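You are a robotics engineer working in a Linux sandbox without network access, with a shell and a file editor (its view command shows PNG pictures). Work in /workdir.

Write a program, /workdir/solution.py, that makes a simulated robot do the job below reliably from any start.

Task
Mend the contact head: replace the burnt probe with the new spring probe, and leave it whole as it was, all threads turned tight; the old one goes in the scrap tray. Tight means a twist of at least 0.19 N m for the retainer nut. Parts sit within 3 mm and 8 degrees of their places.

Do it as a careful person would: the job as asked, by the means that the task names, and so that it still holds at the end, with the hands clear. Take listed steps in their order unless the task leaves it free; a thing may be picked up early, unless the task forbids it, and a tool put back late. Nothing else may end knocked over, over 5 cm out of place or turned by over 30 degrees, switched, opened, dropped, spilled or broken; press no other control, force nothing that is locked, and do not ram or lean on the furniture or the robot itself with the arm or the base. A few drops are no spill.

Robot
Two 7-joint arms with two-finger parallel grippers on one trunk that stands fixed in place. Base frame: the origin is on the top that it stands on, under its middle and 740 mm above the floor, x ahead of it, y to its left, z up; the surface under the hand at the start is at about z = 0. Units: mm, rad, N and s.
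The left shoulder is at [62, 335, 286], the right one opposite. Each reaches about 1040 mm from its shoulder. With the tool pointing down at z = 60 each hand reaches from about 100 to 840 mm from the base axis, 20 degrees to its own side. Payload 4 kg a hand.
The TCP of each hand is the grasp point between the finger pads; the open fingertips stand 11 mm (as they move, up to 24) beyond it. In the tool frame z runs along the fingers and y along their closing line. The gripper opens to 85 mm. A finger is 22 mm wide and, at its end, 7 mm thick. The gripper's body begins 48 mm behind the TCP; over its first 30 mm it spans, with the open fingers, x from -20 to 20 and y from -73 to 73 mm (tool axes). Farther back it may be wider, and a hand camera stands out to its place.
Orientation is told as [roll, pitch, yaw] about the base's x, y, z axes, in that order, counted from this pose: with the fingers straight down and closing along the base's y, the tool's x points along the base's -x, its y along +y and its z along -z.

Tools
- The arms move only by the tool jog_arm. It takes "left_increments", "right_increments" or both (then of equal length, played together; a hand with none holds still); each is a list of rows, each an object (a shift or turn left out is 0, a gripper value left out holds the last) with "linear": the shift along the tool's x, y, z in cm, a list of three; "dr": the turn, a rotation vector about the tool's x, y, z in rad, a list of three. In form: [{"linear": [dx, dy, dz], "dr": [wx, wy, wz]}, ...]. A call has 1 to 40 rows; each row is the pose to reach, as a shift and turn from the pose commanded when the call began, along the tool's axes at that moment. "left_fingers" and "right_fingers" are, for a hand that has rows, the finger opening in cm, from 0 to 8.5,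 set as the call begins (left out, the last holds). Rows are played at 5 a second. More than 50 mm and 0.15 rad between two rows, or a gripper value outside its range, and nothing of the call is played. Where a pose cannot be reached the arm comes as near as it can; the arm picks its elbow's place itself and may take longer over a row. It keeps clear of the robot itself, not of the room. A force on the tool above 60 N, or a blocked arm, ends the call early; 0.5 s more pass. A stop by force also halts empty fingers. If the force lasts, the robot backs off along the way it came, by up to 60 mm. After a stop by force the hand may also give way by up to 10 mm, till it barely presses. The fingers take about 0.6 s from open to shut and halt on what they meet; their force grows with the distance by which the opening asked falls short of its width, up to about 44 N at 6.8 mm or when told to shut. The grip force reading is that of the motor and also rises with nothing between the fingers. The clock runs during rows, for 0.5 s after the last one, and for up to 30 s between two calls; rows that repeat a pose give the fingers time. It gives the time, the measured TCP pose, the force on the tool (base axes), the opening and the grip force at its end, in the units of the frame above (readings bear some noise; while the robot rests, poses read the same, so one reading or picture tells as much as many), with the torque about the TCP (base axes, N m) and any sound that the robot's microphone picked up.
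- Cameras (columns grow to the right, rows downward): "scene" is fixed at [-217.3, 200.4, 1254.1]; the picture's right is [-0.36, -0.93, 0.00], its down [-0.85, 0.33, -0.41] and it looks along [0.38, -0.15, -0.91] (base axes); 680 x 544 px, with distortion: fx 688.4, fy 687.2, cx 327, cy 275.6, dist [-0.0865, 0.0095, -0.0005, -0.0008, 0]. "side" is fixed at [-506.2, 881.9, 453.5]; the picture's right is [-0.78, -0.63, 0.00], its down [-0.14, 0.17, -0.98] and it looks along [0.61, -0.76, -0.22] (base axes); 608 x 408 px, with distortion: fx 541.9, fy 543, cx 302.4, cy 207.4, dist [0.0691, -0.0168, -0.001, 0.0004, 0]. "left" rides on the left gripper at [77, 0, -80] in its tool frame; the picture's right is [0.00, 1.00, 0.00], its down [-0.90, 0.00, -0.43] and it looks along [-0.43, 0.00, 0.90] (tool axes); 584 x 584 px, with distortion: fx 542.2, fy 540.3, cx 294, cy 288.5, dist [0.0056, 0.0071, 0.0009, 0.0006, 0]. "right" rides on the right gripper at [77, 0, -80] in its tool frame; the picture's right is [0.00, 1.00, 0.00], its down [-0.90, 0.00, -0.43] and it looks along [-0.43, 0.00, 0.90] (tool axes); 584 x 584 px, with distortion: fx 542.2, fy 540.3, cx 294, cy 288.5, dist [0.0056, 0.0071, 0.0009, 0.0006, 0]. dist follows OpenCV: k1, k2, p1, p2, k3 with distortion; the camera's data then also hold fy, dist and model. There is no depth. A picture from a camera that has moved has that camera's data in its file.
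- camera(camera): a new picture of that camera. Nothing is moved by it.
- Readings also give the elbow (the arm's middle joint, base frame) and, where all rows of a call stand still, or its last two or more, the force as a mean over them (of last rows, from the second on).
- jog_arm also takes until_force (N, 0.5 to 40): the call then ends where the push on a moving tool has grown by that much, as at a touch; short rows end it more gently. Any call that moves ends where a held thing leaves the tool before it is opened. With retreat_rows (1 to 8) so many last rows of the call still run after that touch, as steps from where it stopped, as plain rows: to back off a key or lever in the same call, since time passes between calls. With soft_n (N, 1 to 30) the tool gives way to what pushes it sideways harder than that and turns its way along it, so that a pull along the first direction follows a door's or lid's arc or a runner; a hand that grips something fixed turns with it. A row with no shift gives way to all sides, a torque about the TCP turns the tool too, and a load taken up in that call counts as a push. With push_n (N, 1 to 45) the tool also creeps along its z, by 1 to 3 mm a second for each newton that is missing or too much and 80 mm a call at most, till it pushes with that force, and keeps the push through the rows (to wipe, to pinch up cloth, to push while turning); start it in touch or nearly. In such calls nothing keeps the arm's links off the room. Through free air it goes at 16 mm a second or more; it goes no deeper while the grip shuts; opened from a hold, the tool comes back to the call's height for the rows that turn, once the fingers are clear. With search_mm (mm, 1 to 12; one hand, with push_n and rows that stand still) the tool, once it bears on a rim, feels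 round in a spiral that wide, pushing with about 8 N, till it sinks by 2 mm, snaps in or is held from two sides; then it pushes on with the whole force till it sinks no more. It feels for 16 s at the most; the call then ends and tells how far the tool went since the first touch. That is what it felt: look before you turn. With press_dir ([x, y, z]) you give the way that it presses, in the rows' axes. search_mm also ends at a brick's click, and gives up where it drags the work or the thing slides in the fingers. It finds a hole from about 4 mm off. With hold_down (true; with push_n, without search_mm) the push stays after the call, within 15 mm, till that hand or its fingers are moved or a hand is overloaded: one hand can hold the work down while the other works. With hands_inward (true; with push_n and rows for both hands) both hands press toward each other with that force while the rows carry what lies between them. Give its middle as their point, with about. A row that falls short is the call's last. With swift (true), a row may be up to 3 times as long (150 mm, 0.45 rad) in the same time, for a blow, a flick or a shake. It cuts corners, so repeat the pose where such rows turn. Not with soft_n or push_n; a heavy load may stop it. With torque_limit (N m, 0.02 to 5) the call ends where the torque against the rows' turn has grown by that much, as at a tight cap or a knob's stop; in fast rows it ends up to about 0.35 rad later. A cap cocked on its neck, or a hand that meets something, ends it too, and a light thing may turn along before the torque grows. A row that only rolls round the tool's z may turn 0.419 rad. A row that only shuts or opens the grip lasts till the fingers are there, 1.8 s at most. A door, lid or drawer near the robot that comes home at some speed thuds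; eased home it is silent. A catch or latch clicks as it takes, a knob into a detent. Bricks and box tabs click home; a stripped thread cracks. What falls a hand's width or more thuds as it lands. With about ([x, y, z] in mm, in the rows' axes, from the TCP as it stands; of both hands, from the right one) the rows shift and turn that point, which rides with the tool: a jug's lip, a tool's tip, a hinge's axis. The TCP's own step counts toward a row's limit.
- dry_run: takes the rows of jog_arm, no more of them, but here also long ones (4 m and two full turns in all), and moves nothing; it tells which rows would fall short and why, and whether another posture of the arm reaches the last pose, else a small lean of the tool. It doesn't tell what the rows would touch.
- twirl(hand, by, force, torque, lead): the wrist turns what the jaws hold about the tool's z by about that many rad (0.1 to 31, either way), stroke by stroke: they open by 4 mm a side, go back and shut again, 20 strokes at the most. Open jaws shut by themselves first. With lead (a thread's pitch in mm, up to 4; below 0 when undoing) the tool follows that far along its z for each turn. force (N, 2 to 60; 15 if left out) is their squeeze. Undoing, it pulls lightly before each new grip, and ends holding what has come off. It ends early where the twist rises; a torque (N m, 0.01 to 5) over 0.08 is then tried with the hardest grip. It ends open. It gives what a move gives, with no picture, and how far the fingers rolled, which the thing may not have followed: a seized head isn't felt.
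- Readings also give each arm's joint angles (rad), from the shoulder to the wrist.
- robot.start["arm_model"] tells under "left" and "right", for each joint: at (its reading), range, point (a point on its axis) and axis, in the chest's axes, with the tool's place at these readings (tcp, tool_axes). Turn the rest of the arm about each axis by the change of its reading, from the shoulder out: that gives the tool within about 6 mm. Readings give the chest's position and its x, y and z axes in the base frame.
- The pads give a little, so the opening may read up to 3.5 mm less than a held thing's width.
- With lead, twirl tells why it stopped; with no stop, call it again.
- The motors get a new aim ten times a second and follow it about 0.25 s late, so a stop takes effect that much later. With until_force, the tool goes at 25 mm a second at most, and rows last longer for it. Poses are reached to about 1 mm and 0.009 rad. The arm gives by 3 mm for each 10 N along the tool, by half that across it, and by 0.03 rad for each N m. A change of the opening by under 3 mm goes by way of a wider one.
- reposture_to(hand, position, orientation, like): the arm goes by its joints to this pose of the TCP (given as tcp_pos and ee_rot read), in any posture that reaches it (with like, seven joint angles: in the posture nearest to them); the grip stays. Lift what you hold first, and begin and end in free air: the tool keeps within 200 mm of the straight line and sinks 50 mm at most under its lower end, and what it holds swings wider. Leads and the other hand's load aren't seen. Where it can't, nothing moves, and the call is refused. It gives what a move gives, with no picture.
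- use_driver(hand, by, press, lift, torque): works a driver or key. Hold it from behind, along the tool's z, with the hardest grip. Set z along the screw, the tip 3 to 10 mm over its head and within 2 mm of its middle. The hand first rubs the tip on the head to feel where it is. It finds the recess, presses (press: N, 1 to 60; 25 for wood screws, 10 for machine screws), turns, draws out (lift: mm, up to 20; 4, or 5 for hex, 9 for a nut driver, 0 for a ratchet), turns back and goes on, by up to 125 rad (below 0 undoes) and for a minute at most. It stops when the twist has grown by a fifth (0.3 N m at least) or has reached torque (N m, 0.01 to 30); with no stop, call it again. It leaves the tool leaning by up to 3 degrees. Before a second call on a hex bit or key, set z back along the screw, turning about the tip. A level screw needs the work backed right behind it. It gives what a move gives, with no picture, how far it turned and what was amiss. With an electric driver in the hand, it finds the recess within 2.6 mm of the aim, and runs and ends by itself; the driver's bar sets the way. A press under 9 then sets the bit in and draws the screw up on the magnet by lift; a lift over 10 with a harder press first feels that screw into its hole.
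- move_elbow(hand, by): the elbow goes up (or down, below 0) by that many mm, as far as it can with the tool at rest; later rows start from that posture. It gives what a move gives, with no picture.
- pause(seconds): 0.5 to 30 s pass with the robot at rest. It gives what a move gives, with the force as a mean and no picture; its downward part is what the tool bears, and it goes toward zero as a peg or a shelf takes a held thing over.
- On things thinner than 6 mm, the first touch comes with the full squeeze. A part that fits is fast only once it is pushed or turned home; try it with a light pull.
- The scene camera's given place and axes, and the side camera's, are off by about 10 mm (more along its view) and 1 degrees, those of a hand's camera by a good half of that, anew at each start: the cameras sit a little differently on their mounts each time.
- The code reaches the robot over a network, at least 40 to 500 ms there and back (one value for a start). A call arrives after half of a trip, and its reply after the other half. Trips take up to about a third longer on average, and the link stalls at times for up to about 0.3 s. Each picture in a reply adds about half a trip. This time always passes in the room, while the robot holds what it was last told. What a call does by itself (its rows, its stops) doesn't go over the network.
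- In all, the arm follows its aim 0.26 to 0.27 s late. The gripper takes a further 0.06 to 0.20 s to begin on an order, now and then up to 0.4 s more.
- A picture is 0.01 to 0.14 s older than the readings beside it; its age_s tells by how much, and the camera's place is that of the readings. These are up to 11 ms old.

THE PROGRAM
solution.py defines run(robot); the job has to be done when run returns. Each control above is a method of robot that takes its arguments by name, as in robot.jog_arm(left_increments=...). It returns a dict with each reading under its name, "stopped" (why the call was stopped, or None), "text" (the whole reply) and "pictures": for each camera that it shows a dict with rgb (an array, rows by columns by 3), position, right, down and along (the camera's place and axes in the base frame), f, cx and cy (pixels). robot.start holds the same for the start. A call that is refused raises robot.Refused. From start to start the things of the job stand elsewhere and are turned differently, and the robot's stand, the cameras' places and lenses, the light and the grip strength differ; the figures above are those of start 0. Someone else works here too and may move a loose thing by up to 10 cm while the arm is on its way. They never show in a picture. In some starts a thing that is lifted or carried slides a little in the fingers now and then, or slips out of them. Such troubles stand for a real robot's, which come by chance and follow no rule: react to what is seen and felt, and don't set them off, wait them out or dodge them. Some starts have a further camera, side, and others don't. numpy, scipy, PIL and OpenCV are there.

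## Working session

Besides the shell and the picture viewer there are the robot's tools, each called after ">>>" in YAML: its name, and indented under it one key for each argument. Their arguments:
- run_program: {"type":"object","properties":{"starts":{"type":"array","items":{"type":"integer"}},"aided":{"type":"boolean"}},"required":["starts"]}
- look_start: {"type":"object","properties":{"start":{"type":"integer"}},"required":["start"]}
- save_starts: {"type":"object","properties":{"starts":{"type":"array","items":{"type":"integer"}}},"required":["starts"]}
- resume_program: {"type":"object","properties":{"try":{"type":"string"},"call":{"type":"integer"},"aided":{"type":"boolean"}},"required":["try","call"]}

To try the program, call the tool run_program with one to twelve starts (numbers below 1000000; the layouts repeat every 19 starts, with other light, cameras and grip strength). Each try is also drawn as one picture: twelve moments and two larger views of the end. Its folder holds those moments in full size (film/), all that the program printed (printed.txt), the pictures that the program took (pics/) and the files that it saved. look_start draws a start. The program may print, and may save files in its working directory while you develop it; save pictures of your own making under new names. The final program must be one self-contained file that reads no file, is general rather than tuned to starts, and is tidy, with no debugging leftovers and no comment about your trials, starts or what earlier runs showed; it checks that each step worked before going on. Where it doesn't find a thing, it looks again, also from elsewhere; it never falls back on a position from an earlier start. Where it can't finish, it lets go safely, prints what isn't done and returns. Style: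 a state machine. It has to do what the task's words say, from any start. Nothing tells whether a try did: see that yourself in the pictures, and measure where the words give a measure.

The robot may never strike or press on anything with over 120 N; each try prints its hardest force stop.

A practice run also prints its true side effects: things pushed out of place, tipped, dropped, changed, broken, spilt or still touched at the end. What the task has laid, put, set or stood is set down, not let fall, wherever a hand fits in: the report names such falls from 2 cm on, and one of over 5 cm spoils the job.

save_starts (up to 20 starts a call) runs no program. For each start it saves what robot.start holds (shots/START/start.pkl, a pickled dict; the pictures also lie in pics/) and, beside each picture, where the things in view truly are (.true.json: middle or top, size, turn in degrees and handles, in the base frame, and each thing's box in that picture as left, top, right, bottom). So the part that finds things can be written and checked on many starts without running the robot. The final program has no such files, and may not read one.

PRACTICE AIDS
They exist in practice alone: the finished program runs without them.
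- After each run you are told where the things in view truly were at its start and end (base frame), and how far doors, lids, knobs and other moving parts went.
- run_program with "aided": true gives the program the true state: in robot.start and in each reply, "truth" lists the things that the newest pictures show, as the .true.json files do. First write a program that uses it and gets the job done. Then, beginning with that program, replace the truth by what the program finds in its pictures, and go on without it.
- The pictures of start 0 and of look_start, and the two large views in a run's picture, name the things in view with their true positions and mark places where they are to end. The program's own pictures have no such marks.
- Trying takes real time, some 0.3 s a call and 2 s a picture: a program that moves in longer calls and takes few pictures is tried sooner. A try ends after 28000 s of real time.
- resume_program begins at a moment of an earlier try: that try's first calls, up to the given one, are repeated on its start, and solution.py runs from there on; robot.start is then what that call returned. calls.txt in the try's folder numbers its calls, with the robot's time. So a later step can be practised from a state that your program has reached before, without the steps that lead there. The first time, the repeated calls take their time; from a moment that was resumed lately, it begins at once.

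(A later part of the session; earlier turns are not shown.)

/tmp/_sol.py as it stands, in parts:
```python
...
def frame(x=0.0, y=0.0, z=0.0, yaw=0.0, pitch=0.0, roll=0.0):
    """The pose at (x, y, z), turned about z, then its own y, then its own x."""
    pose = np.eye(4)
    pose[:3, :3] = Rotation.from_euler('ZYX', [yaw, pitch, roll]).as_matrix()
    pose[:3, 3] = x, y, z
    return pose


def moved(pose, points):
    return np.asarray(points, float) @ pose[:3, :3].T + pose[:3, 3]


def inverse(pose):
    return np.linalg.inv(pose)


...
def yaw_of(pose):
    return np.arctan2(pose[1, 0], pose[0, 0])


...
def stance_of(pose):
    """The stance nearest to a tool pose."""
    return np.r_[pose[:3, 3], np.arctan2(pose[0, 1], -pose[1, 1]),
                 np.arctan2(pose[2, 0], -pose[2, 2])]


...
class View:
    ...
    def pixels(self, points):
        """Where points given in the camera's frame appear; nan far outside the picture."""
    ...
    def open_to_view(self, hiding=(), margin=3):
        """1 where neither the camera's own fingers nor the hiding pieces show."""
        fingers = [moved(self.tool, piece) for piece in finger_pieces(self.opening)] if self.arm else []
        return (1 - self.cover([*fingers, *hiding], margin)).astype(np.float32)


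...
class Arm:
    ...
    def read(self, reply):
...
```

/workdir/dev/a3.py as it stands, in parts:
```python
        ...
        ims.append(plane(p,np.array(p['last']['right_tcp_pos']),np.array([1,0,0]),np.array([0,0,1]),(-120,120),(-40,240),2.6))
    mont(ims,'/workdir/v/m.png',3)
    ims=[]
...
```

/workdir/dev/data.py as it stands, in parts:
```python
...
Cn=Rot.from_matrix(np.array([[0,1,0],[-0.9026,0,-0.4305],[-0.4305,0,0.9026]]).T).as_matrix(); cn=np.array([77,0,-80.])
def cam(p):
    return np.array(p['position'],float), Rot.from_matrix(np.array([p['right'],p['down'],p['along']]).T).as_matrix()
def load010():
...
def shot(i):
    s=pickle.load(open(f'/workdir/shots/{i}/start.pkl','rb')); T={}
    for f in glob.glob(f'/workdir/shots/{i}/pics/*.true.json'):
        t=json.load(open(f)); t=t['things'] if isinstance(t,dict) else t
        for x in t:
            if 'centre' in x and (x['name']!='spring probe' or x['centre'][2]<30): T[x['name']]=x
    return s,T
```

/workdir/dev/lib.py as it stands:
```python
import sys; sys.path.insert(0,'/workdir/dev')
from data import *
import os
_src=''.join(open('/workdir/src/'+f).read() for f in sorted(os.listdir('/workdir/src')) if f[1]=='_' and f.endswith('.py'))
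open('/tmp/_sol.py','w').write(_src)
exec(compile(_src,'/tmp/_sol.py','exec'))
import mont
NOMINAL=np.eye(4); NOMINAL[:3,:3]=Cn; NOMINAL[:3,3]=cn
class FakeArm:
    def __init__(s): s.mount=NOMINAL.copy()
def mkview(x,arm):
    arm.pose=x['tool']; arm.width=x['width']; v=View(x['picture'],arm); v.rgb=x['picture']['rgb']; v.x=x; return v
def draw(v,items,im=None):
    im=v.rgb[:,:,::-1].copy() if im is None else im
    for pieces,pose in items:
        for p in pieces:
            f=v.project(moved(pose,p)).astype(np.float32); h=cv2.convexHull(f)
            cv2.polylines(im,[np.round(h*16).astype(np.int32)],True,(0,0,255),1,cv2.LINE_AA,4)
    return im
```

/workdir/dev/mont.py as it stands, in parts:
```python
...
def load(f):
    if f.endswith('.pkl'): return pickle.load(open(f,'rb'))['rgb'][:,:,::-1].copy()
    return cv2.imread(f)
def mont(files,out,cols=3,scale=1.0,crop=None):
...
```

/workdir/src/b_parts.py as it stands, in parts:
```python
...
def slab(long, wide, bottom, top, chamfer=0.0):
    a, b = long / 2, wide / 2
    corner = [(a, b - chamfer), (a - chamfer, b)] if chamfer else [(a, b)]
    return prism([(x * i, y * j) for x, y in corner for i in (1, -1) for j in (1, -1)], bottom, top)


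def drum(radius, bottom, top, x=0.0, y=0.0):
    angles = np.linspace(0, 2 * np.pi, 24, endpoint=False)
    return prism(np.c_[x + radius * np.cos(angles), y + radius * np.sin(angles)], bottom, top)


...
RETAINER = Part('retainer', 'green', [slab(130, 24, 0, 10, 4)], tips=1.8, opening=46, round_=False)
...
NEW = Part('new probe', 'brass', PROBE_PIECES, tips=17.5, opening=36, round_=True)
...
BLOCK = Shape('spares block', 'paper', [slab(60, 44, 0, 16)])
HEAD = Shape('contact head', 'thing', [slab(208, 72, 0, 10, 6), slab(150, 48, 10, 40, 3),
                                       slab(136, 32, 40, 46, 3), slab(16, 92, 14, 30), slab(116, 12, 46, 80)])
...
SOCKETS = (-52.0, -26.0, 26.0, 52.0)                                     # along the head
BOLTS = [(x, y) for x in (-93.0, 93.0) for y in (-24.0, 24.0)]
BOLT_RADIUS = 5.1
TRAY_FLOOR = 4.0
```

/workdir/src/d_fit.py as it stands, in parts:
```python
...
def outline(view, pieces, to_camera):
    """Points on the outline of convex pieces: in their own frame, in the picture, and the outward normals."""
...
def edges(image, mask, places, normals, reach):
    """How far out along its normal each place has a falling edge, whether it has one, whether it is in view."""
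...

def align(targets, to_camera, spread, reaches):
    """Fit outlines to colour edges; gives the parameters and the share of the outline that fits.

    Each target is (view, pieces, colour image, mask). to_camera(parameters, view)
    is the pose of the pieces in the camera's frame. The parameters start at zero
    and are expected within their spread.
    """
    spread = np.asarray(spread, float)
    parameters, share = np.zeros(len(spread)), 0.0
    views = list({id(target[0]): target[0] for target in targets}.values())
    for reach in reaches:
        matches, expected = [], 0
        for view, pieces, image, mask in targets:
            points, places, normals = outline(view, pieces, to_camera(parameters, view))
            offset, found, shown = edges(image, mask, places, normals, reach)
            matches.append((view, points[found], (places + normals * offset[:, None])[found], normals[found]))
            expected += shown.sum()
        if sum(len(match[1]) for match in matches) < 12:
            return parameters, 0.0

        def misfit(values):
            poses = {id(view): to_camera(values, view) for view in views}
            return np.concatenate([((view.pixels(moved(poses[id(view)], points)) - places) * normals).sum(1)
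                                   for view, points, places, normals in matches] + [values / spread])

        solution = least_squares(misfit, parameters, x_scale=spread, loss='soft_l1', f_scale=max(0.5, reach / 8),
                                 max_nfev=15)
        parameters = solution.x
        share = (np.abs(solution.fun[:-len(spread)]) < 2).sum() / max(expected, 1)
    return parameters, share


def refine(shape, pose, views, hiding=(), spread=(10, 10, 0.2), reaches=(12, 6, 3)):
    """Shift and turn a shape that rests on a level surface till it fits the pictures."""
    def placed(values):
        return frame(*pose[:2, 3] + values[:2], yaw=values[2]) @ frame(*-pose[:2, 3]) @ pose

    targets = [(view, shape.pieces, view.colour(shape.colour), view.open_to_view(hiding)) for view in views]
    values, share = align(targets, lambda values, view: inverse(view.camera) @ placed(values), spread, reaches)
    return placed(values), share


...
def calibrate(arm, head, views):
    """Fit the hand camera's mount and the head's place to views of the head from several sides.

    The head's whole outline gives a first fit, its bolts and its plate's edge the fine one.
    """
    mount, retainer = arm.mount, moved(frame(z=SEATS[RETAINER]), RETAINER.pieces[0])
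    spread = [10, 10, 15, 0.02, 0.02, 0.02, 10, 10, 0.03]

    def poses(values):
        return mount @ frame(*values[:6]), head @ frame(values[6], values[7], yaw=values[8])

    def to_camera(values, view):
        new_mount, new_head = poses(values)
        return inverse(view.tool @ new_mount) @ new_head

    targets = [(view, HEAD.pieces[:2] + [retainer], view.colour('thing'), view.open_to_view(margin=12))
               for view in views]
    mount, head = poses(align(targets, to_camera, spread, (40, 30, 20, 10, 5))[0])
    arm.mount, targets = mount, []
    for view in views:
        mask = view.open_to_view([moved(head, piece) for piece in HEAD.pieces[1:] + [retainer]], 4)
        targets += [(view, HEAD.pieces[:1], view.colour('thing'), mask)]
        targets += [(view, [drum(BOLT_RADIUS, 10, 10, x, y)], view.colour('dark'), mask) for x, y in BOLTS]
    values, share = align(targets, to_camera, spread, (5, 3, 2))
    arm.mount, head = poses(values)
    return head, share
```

```bash
cd /workdir; cat > /tmp/t1.py <<'EOF'
exec(open('/workdir/dev/lib.py').read())
for i in range(19):
    s,T=shot(i); o=[]
    for h in ('left','right'):
        o.append(np.array(s['pictures'][h]['position'])-np.array(s[h+'_tcp_pos'])-np.diag([-1,1,-1])@cn)
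    print(i,o[0],o[1],s['chest position'])
for d in ('010_start25','010_start19'):
  for f in sorted(glob.glob('/workdir/runs/%s/x*.pkl'%d)):
    x=pickle.load(open(f,'rb')); c,C=cam(x['picture']); R=x['tool'][:3,:3]
    print(d,x['tag'],c-x['tool'][:3,3]-R@cn, stance_of(x['tool']))
EOF
python3 /tmp/t1.py
```

```text
0 [ 0.3 -1.3  0.7] [0.5 1.4 0.7] [-0.1, -0.1, 285.7]
1 [-0.2  1.2  0.5] [-0.5 -1.2  0.5] [0.0, -0.1, 285.8]
2 [-1.4  0.3  0.5] [ 1.  -1.1  0.7] [0.0, -0.2, 285.9]
3 [ 0.2  0.9 -2. ] [ 0.3 -0.8  0.7] [-0.0, 0.0, 285.8]
4 [ 1.1 -1.3  0.6] [0.3 1.3 0.9] [-0.0, 0.0, 285.8]
5 [ 1.7 -0.5  0.4] [-0.6  1.7  1. ] [0.1, -0.1, 285.7]
6 [-1.  -1.3  0.4] [1.6 0.3 0.9] [-0.0, -0.1, 286.0]
7 [-1.3  0.5  0.3] [ 0.5 -1.3  0.6] [0.0, 0.0, 285.8]
8 [0.3 1.1 0.3] [-1.  -0.4  0.7] [-0.0, 0.1, 285.9]
9 [-1.2  0.2  0.3] [ 0.6 -1.1  0.7] [0.1, 0.0, 285.9]
10 [-0.2  1.5  0.1] [-1.  -1.4  0.5] [-0.1, 0.0, 285.8]
11 [ 1.2 -0.4  0.4] [-0.4  1.   0.7] [0.1, -0.1, 285.8]
12 [ 1.4 -1.2  0.6] [0.1 1.4 1. ] [0.0, -0.1, 285.6]
13 [-0.7 -1.4  0.5] [1.4 0.7 1.1] [0.1, -0.1, 285.6]
14 [ 0.4 -1.   0.2] [0.4 0.9 0.8] [-0.1, -0.0, 285.7]
15 [0.5 1.5 0.3] [-1.2 -0.9  1.1] [-0.0, 0.0, 285.8]
16 [-0.8 -0.3  0.3] [ 1.  -0.6  0.4] [-0.0, -0.1, 285.8]
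17 [-1.4  1.   0.3] [ 0.1 -1.7  1.3] [0.0, 0.0, 285.8]
18 [-1.4 -1.1  0.4] [1.6 0.2 1.2] [0.0, 0.1, 285.8]
010_start25 survey [-0.94 -1.45 -5.28] [444.5  -30.7  330.     0.66   0.44]
010_start25 survey [-0.98 -1.03 -5.51] [235.5  -38.3  330.2    1.03   0.44]
010_start25 survey [-1.51 -0.95 -5.78] [662.4  -27.1  328.8    0.47   0.44]
010_start25 cal [-3.13  1.04 -4.65] [482.2  -22.4  149.1   -0.78   0.  ]
010_start25 cal [-0.88 -1.02 -5.55] [435.   -10.8  199.3    0.     0.44]
010_start25 cal [-2.88 -3.06 -5.01] [482.5   -0.2  149.     0.78   0.  ]
010_start25 cal [-1.04 -0.96 -5.65] [470.7  -44.1  200.6    1.57   0.45]
010_start25 cal [ 1.02 -2.92 -4.71] [458.2    4.3  148.2    2.36   0.  ]
010_start25 cal [ 1.6  -1.11 -4.9 ] [453.2   -8.3  148.8   -3.14  -0.  ]
010_start25 new [-3.31 -3.08 -4.59] [498.6   46.9  149.5    0.71  -0.  ]
010_start25 new [-0.28 -3.78 -4.85] [498.9   46.9  109.7    1.71  -0.  ]
010_start25 spa [-2.43 -3.29 -4.95] [260.7   -9.8  149.7    1.01   0.  ]
010_start25 spa [ 0.05 -3.58 -4.91] [260.6  -10.5  109.6    2.01   0.  ]
010_start19 survey [1.04 0.35 0.72] [178.1   -1.5  324.2    1.23   0.44]
010_start19 survey [ 0.98 -0.54  0.69] [184.   218.8  325.8    1.35   0.44]
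010_start19 survey [1.02 0.09 0.45] [ 212.   -215.2   324.6     2.32    0.44]
010_start19 cal [ 0.6  -0.25  0.6 ] [207.   30.3 145.1   0.    0. ]
010_start19 cal [1.12 0.04 0.55] [167.     6.2  194.5    0.78   0.44]
010_start19 cal [ 1.08 -0.1   0.4 ] [190.4   46.6  142.4    1.57   0.  ]
010_start19 cal [ 1.25 -0.04  0.45] [213.4    6.9  195.4    2.36   0.45]
010_start19 cal [1.1  0.42 0.7 ] [174.6   29.2  142.9    3.14   0.  ]
010_start19 new [ 0.56 -0.29  0.93] [255.2  193.9  149.     1.22  -0.  ]
010_start19 new [1.12 0.24 1.05] [254.   193.7  108.8    2.22   0.  ]
010_start19 spa [0.72 0.05 0.55] [189.2  238.9  150.3    1.35  -0.  ]
010_start19 spa [ 0.89 -0.14  0.55] [190.2  239.9  108.4    1.85  -0.  ]
```

```bash
cd /workdir; head -45 runs/006_start9/printed.txt | cut -c1-150; df -h /workdir | tail -1; ls runs/010_start19/pics | head -12; tail -30 runs/008_start9/printed.txt | cut -c1-330
```

```text
move->[400 -60 150] right t 384.9 p [399.5, -59.4, 149.7] rot [0.004, -0.007, 0.0] F [0.3, 0.0, 0.2] M [0.01, -0.01, -0.03] w 40.4 g 0.0 q [0.258, 0.5
[0, 0, 0] (0, 0, 0) 1 [399.6, -59.2, 149.4] [0.002, -0.005, -0.003] [0.258, 0.555, -0.607, 1.778, 0.389, 0.925, 2.105] 385.9
[0, 0, 0] (0, 0, 0) 1 [399.6, -59.2, 149.5] [0.002, -0.005, -0.003] [0.258, 0.555, -0.607, 1.778, 0.389, 0.925, 2.105] 387.0
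[0, 0, 0] (0, 0, 0) 1 [399.6, -59.2, 149.4] [0.002, -0.005, -0.003] [0.258, 0.555, -0.607, 1.778, 0.389, 0.925, 2.105] 388.0
[-0.3, 0, 0] (0, 0, 0) 1 [399.6, -59.2, 149.4] [0.002, -0.005, -0.003] [0.258, 0.555, -0.607, 1.778, 0.389, 0.925, 2.105] 389.0
[-0.3, 0, 0] (0, 0, 0) 1 [400.7, -59.1, 149.2] [0.002, -0.005, -0.003] [0.258, 0.557, -0.607, 1.775, 0.389, 0.925, 2.107] 390.0
[-0.3, 0, 0] (0, 0, 0) 1 [400.7, -59.1, 149.2] [0.002, -0.005, -0.003] [0.258, 0.557, -0.607, 1.775, 0.389, 0.925, 2.107] 391.0
[-0.3, 0, 0] (0, 0, 0) 1 [400.7, -59.1, 149.2] [0.002, -0.005, -0.003] [0.258, 0.557, -0.607, 1.775, 0.389, 0.925, 2.107] 392.1
[-0.3, 0, 0] (0, 0, 0) 1 [401.6, -59.0, 149.3] [0.002, -0.005, -0.003] [0.258, 0.559, -0.607, 1.773, 0.391, 0.927, 2.107] 393.0
[-0.3, 0, 0] (0, 0, 0) 1 [401.5, -60.1, 150.5] [0.003, -0.005, -0.003] [0.255, 0.557, -0.609, 1.773, 0.389, 0.929, 2.11] 394.0
[0.3, 0, 0] (0, 0, 0) 1 [401.5, -60.1, 150.3] [0.002, -0.005, -0.003] [0.255, 0.557, -0.609, 1.773, 0.389, 0.929, 2.11] 395.1
[0.3, 0, 0] (0, 0, 0) 1 [400.5, -60.2, 150.3] [0.002, -0.005, -0.003] [0.255, 0.555, -0.609, 1.777, 0.389, 0.927, 2.108] 396.1
[0.3, 0, 0] (0, 0, 0) 1 [400.6, -60.2, 150.3] [0.002, -0.005, -0.003] [0.255, 0.555, -0.609, 1.777, 0.389, 0.927, 2.108] 397.1
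[0.3, 0, 0] (0, 0, 0) 1 [400.6, -60.2, 150.3] [0.002, -0.005, -0.003] [0.255, 0.555, -0.609, 1.777, 0.389, 0.927, 2.108] 398.2
[0.3, 0, 0] (0, 0, 0) 1 [399.3, -59.4, 150.1] [0.002, -0.005, -0.003] [0.258, 0.555, -0.609, 1.778, 0.389, 0.927, 2.105] 399.3
[0.3, 0, 0] (0, 0, 0) 1 [399.5, -59.4, 150.2] [0.002, -0.005, -0.003] [0.257, 0.555, -0.609, 1.778, 0.389, 0.927, 2.105] 400.3
[0, 0.3, 0] (0, 0, 0) 1 [399.4, -59.4, 150.2] [0.002, -0.005, -0.003] [0.257, 0.555, -0.609, 1.778, 0.389, 0.927, 2.105] 401.3
[0, 0.3, 0] (0, 0, 0) 1 [399.5, -59.4, 150.2] [0.002, -0.005, -0.003] [0.257, 0.555, -0.609, 1.778, 0.389, 0.927, 2.105] 402.3
[0, 0.3, 0] (0, 0, 0) 1 [399.5, -59.4, 150.2] [0.002, -0.005, -0.003] [0.257, 0.555, -0.609, 1.778, 0.389, 0.927, 2.105] 403.3
[0, 0.3, 0] (0, 0, 0) 1 [399.1, -58.2, 150.2] [0.002, -0.005, -0.003] [0.26, 0.555, -0.609, 1.777, 0.389, 0.927, 2.103] 404.3
[0, 0.3, 0] (0, 0, 0) 1 [399.1, -58.3, 150.1] [0.002, -0.005, -0.003] [0.26, 0.555, -0.609, 1.777, 0.389, 0.927, 2.103] 405.3
[0, 0.3, 0] (0, 0, 0) 1 [399.1, -58.2, 150.2] [0.002, -0.005, -0.003] [0.26, 0.555, -0.609, 1.777, 0.389, 0.927, 2.103] 406.4
[0, -0.3, 0] (0, 0, 0) 1 [399.1, -58.3, 150.1] [0.002, -0.005, -0.003] [0.26, 0.555, -0.609, 1.777, 0.389, 0.927, 2.103] 407.4
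[0, -0.3, 0] (0, 0, 0) 1 [399.1, -58.3, 150.1] [0.002, -0.005, -0.003] [0.26, 0.555, -0.609, 1.777, 0.389, 0.927, 2.103] 408.4
[0, -0.3, 0] (0, 0, 0) 1 [399.3, -59.7, 150.0] [0.002, -0.005, -0.003] [0.257, 0.555, -0.609, 1.778, 0.389, 0.925, 2.105] 409.5
[0, -0.3, 0] (0, 0, 0) 1 [399.3, -59.6, 150.0] [0.002, -0.005, -0.003] [0.257, 0.555, -0.609, 1.778, 0.389, 0.927, 2.105] 410.5
[0, -0.3, 0] (0, 0, 0) 1 [399.3, -59.6, 150.0] [0.002, -0.005, -0.003] [0.257, 0.555, -0.609, 1.778, 0.389, 0.927, 2.105] 411.5
[0, -0.3, 0] (0, 0, 0) 1 [399.3, -59.7, 150.0] [0.002, -0.005, -0.003] [0.257, 0.555, -0.609, 1.778, 0.389, 0.927, 2.105] 412.5
[0, 0, 5] (0, 0, 0) 1 [398.8, -60.5, 144.1] [0.002, -0.005, -0.003] [0.258, 0.562, -0.604, 1.791, 0.396, 0.908, 2.1] 413.5
[0, 0, 5] (0, 0, 0) 1 [400.0, -60.4, 140.1] [0.002, -0.005, -0.003] [0.262, 0.571, -0.6, 1.791, 0.401, 0.901, 2.096] 414.5
[0, 0, 5] (0, 0, 0) 1 [399.2, -59.2, 135.6] [0.002, -0.005, -0.003] [0.267, 0.576, -0.597, 1.798, 0.408, 0.887, 2.087] 415.5
[0, 0, 5] (0, 0, 0) 1 [399.5, -59.1, 130.7] [0.002, -0.005, -0.003] [0.271, 0.585, -0.592, 1.803, 0.415, 0.874, 2.082] 416.5
[0, 0, -5] (0, 0, 0) 1 [399.5, -59.4, 135.1] [0.002, -0.005, -0.003] [0.267, 0.578, -0.597, 1.798, 0.41, 0.887, 2.087] 417.5
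[0, 0, -5] (0, 0, 0) 1 [399.4, -59.4, 140.2] [0.003, -0.005, -0.003] [0.264, 0.569, -0.602, 1.791, 0.403, 0.899, 2.093] 418.5
[0, 0, -5] (0, 0, 0) 1 [399.8, -59.5, 144.7] [0.002, -0.005, -0.003] [0.258, 0.564, -0.607, 1.784, 0.398, 0.913, 2.098] 419.6
[0, 0, -5] (0, 0, 0) 1 [399.3, -59.5, 149.4] [0.002, -0.005, -0.003] [0.255, 0.555, -0.613, 1.78, 0.393, 0.925, 2.103] 420.6
[0, 0, 20] (0, 0, 0) 4 [399.4, -59.0, 130.6] [0.002, -0.005, -0.003] [0.271, 0.586, -0.595, 1.803, 0.417, 0.874, 2.079] 422.2
[0, 0, -20] (0, 0, 0) 4 [398.5, -59.2, 151.0] [0.002, -0.005, -0.003] [0.253, 0.553, -0.616, 1.778, 0.393, 0.929, 2.1] 423.8
[0, 0, 20] (0, 0, 0) 4 [400.1, -58.8, 131.8] [0.002, -0.005, -0.003] [0.267, 0.585, -0.599, 1.799, 0.419, 0.88, 2.079] 425.4
[0, 0, -20] (0, 0, 0) 4 [400.1, -59.9, 150.7] [0.002, -0.005, -0.003] [0.265, 0.55, -0.595, 1.777, 0.379, 0.925, 2.117] 427.1
[0, 0, 20] (0, 0, 0) 4 [399.2, -60.6, 130.3] [0.002, -0.005, -0.003] [0.278, 0.579, -0.578, 1.808, 0.405, 0.869, 2.093] 428.7
[0, 0, -20] (0, 0, 0) 4 [399.9, -60.5, 149.4] [0.002, -0.005, -0.003] [0.262, 0.552, -0.599, 1.78, 0.382, 0.922, 2.114] 430.3
[0, 30, 0] (0, 0, 0) 4 [400.1, -29.9, 150.5] [0.002, -0.005, -0.003] [0.332, 0.588, -0.592, 1.712, 0.391, 0.956, 2.065] 431.9
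[0, -30, 0] (0, 0, 0) 4 [400.0, -59.4, 149.3] [0.002, -0.005, -0.003] [0.262, 0.555, -0.602, 1.778, 0.386, 0.923, 2.108] 433.5
[0, 30, 0] (0, 0, 0) 4 [399.4, -30.6, 148.9] [0.002, -0.005, -0.003] [0.328, 0.59, -0.595, 1.717, 0.396, 0.953, 2.059] 435.1
/dev/vda        252G  1.9G   80G   3% /
000_left.json
000_left.png
000_right.json
000_right.png
000_scene.json
000_scene.png
000_side.json
000_side.png
007_scene.json
007_scene.png
009_right.json
009_right.png
left_ee_rot: [0.0, 0.0, 0.0]
left_force: [0.2, -0.3, 0.7]
left_mean force: [-0.03, 0.08, -0.06]
left_moment: [-0.02, 0.02, -0.01]
left_width: 85.4
left_grasp_force: 0.0
left_joint angles: [-0.19, 0.204, -0.67, 1.496, 0.127, 1.485, 2.662]
left_elbow: [138.3, 353.1, 697.3]
right_tcp_pos: [469.7, -10.1, 105.9]
right_ee_rot: [0.007, 0.003, 3.132]
right_force: [-0.6, 0.7, 0.0]
right_mean force: [-0.11, -0.11, -0.11]
right_moment: [0.03, -0.01, -0.02]
right_width: 35.1
right_grasp_force: 0.0
right_joint angles: [0.679, 0.7, 0.024, 1.527, -0.01, 0.916, -0.663]
right_elbow: [275.6, -162.2, 605.8]
chest position: [0.1, 0.0, 285.9]
chest axes: [[1.0, 0.0, 0.0], [0.0, 1.0, 0.0], [0.0, 0.0, 1.0]]
fingers rolled: 4.485
strokes: 4
stopped: the twist at the wrist rose to the torque asked for
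    T spring probe [418.0, -10.0, 55.0] 0.0 0 [32.0, 78.0]
    T spring probe [444.0, -10.0, 55.0] -1.0 0 [32.0, 78.0]
    T spring probe [496.0, -10.0, 55.0] 56.0 0 [32.0, 78.0]
    T spring probe [522.0, -10.0, 55.0] 0.0 0 [32.0, 78.0]
    T probe retainer [471.0, -10.0, 67.0] 0.0 0 [62.0, 72.0]
    T retainer nut [470.0, -10.0, 83.0] 22.0 0 [72.0, 95.0]
    T probe guard [569.0, -160.0, 31.0] 0.0 0 [0.0, 62.0]
    T burnt probe [700.0, -1.0, 27.0] -2.0 0 [4.0, 50.0]
```

```bash
cd /workdir; python3 - <<'EOF'
import re
p='src/b_parts.py'; s=open(p).read()
s=s.replace("""BOLTS = [(x, y) for x in (-93.0, 93.0) for y in (-24.0, 24.0)]
BOLT_RADIUS = 5.1
""","""BOLTS = [drum(4.8, 11.2, 11.2, x, y) for x in (-92.0, 92.0) for y in (-24.0, 24.0)]
""")
s=s.replace("slab(208, 72, 0, 10, 6), slab(150, 48, 10, 40, 3),","slab(208, 72, 0, 10, 6), slab(156, 52, 10, 40, 3),")
open(p,'w').write(s)
p='src/d_fit.py'; s=open(p).read()
a=s.index("def align("); b=s.index("def refine(")
s=s[:a]+'''def align(targets, to_camera, spread, reaches):
    """Fit outlines to colour edges; gives the parameters and the share of the outline that fits.

    Each target is (view, pieces, colour, mask). to_camera(parameters, view) is the
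    pose of the pieces in the camera's frame. The parameters start at zero and are
    expected within their spread. Each colour may bleed over its edge by a pixel or so.
    """
    views = list({id(target[0]): target[0] for target in targets}.values())
    colours = sorted({target[2] for target in targets})
    images = {key: view.colour(key[1]) for key, view in {(id(t[0]), t[2]): t[0] for t in targets}.items()}
    count, spread = len(spread), np.r_[spread, np.full(len(colours), 0.3)]
    parameters, share = np.zeros(len(spread)), 0.0
    for reach in reaches:
        matches, expected = [], 0
        for view, pieces, colour, mask in targets:
            points, places, normals = outline(view, pieces, to_camera(parameters[:count], view))
            offset, found, shown = edges(images[id(view), colour], mask, places, normals, reach)
            matches.append((view, count + colours.index(colour), points[found],
                            (places + normals * offset[:, None])[found], normals[found]))
            expected += shown.sum()
        if sum(len(match[2]) for match in matches) < 12:
            return parameters[:count], 0.0

        def misfit(values):
            poses = {id(view): to_camera(values[:count], view) for view in views}
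            return np.concatenate([((view.pixels(moved(poses[id(view)], points)) - places) * normals).sum(1)
                                   + values[bleed] for view, bleed, points, places, normals in matches]
                                  + [values / spread])

        solution = least_squares(misfit, parameters, x_scale=spread, loss='soft_l1', f_scale=max(0.5, reach / 8),
                                 max_nfev=15)
        parameters = solution.x
        share = (np.abs(solution.fun[:-len(spread)]) < 2).sum() / max(expected, 1)
    return parameters[:count], share


'''+s[b:]
s=s.replace("(view, shape.pieces, view.colour(shape.colour), view.open_to_view(hiding))","(view, shape.pieces, shape.colour, view.open_to_view(hiding))")
s=s.replace("""(view, HEAD.pieces[:2] + [retainer], view.colour('thing'), view.open_to_view(margin=12))
               for view in views]""","""(view, HEAD.pieces[:2] + [retainer], 'thing', view.open_to_view(margin=12)) for view in views]""")
s=s.replace("""        targets += [(view, HEAD.pieces[:1], view.colour('thing'), mask)]
        targets += [(view, [drum(BOLT_RADIUS, 10, 10, x, y)], view.colour('dark'), mask) for x, y in BOLTS]
""","""        targets += [(view, HEAD.pieces[:1], 'thing', mask)] + [(view, [bolt], 'dark', mask) for bolt in BOLTS]
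""")
open(p,'w').write(s)
EOF
cat > /tmp/t2.py <<'EOF'
exec(open('/workdir/dev/lib.py').read())
import time
D=load010(); keep={}
rng=np.random.default_rng(0)
for s,xs in list(D.items()):
    W=xs[-1]['where']; arm=FakeArm(); V=[mkview(x,arm) for x in xs if x['tag'] in('survey','cal')]; H=W['contact head']
    t=time.time()
    head,share=calibrate(arm,H@frame(*rng.normal(0,4,2),yaw=0.02),V); keep[s]=(arm.mount.copy(),head)
    e=inverse(H)@head; m=inverse(NOMINAL)@arm.mount
    # check with near views of the spare and the retainer
    o=[]
    for x in xs:
        if x['tag']=='new':
            v=mkview(x,arm); P=W['new probe']; p,sh=refine(NEW,P,[v],[moved(head,q) for q in HEAD.pieces],reaches=(6,3)); o.append(np.r_[(inverse(v.tool)@p)[:2,3]-(inverse(v.tool)@P)[:2,3],sh])
    rs=[]
    for v in V[3:]:
        P=head@frame(z=62); p,sh=refine(RETAINER,P,[v],[moved(head,drum(14,72,95))],reaches=(4,3)); rs.append((inverse(v.tool)@p)[:2,3]-(inverse(v.tool)@P)[:2,3])
    print(s,'head',e[:2,3],round(yaw_of(e),4),'share %.2f'%share,'mount',m[:3,3],'t %.1f'%(time.time()-t),'spare',*o,'ret',np.median(rs,0))
pickle.dump(keep,open('/tmp/cal010.pkl','wb'))
EOF
python3 /tmp/t2.py
```

```text
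19 head [-0.06 -0.2 ] -0.0007 share 0.91 mount [ 0.91 -1.83 -8.08] t 2.3 spare [-0.21  0.08  0.71] [-0.49 -0.03  0.98] ret [0.23 0.02]
20 head [-0.06 -0.26] -0.0001 share 0.92 mount [  2.83  -3.9  -11.75] t 2.6 spare [-1.2   0.01  0.88] [-0.22  0.05  0.93] ret [0.12 0.16]
21 head [-0.25 -0.12] 0.0001 share 0.94 mount [-0.44 -1.27 14.85] t 2.9 spare [ 0.26 -0.04  0.78] [-0.06  0.45  0.9 ] ret [ 0.14 -0.02]
22 head [-0.18  0.  ] 0.0003 share 0.93 mount [-3.57  6.14  1.66] t 2.5 spare [-0.48  0.04  0.94] [-0.22  0.05  0.95] ret [0.46 0.07]
24 head [ 0.14 -0.4 ] 0.0001 share 0.95 mount [-0.48 -3.5   1.21] t 2.5 spare [-1.26 -0.26  0.94] [-0.28 -0.42  0.96] ret [0.38 0.01]
25 head [-0.04  0.22] 0.0001 share 0.91 mount [ -2.46  -0.29 -15.55] t 2.5 spare [-1.04  0.08  0.91] [-0.15  0.29  0.94] ret [0.59 0.13]
27 head [-0.07  0.05] -0.0007 share 0.90 mount [ 1.21 -4.99  5.45] t 2.9 spare [-0.47 -0.04  0.97] [-0.17 -0.38  0.89] ret [ 0.22 -0.04]
30 head [-0.01 -0.21] -0.0003 share 0.90 mount [-0.12 -4.52 -1.41] t 1.9 spare ret [ 0.12 -0.17]
31 head [ 0.09 -0.03] 0.0007 share 0.92 mount [ 4.67  4.83 -0.5 ] t 2.6 spare [0.35 0.26 0.73] [-0.41  0.51  0.93] ret [ 0.19 -0.  ]
33 head [-0.01  0.04] 0.0008 share 0.91 mount [ 2.07  0.27 -2.17] t 2.9 spare [0.01 0.2  0.91] [0.49 0.42 0.96] ret [0.3 0. ]
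34 head [-0.08 -0.26] -0.0011 share 0.89 mount [ 8.02  3.02 -1.95] t 2.2 spare [-0.19  0.01  0.94] [0.06 0.15 0.95] ret [0.35 0.12]
35 head [-0.04 -0.18] -0.0002 share 0.91 mount [ 3.   -0.03  8.92] t 2.5 spare [-0.43  0.49  0.94] [-0.41  0.38  0.92] ret [0.11 0.15]
```

```bash
cd /workdir; cat >> dev/lib.py <<'EOF'
def old9(f,arm):
    p=pickle.load(open(glob.glob('/workdir/runs/'+f)[0],'rb')); c,C=cam(p); T=np.eye(4); T[:3,:3]=C@Cn.T; T[:3,3]=c-np.array([0.6,-1.1,0.7])-T[:3,:3]@cn
    return mkview(dict(picture=p,tool=T,width=p['last']['right_width'],truth=p['truth']),arm)
def tpose(t): return frame(t['centre'][0],t['centre'][1],t['foot_top_z'][0],np.radians(t['yaw']))
def tfind(truth,name): return [t for t in truth if t['name']==name and 'centre' in t]
EOF
cat > /tmp/t3.py <<'EOF'
exec(open('/workdir/dev/lib.py').read())
arm=FakeArm()
V=[old9('002_start9/x00%d*'%i,arm) for i in range(1,10)]
head,share=calibrate(arm,frame(470,-10),V); print(head[:2,3],yaw_of(head),share,(inverse(NOMINAL)@arm.mount)[:3,3])
pickle.dump(arm.mount,open('/tmp/m9.pkl','wb'))
ims=[]
for f in ['003_start9/x000*','003_start9/x002*','003_start9/x003*','004_start9/x004*','004_start9/x002*','008_start9/x013*','008_start9/x014*','005_start9/x002*']:
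    v=old9(f,arm)
    ims.append(np.hstack([(np.clip(v.warm.astype(float)*5+0.2,0,1)*255).astype(np.uint8),(np.clip(v.light.astype(float)*0.7+0.5,0,1)*255).astype(np.uint8)])[:,:,None].repeat(3,2))
mont.mont(ims,'/workdir/v/m.png',2,0.7)
EOF
python3 /tmp/t3.py
```

```text
[470.04 -10.25] -0.0012585357185707876 0.8249084249084249 [ 1.3   4.59 -0.02]
```

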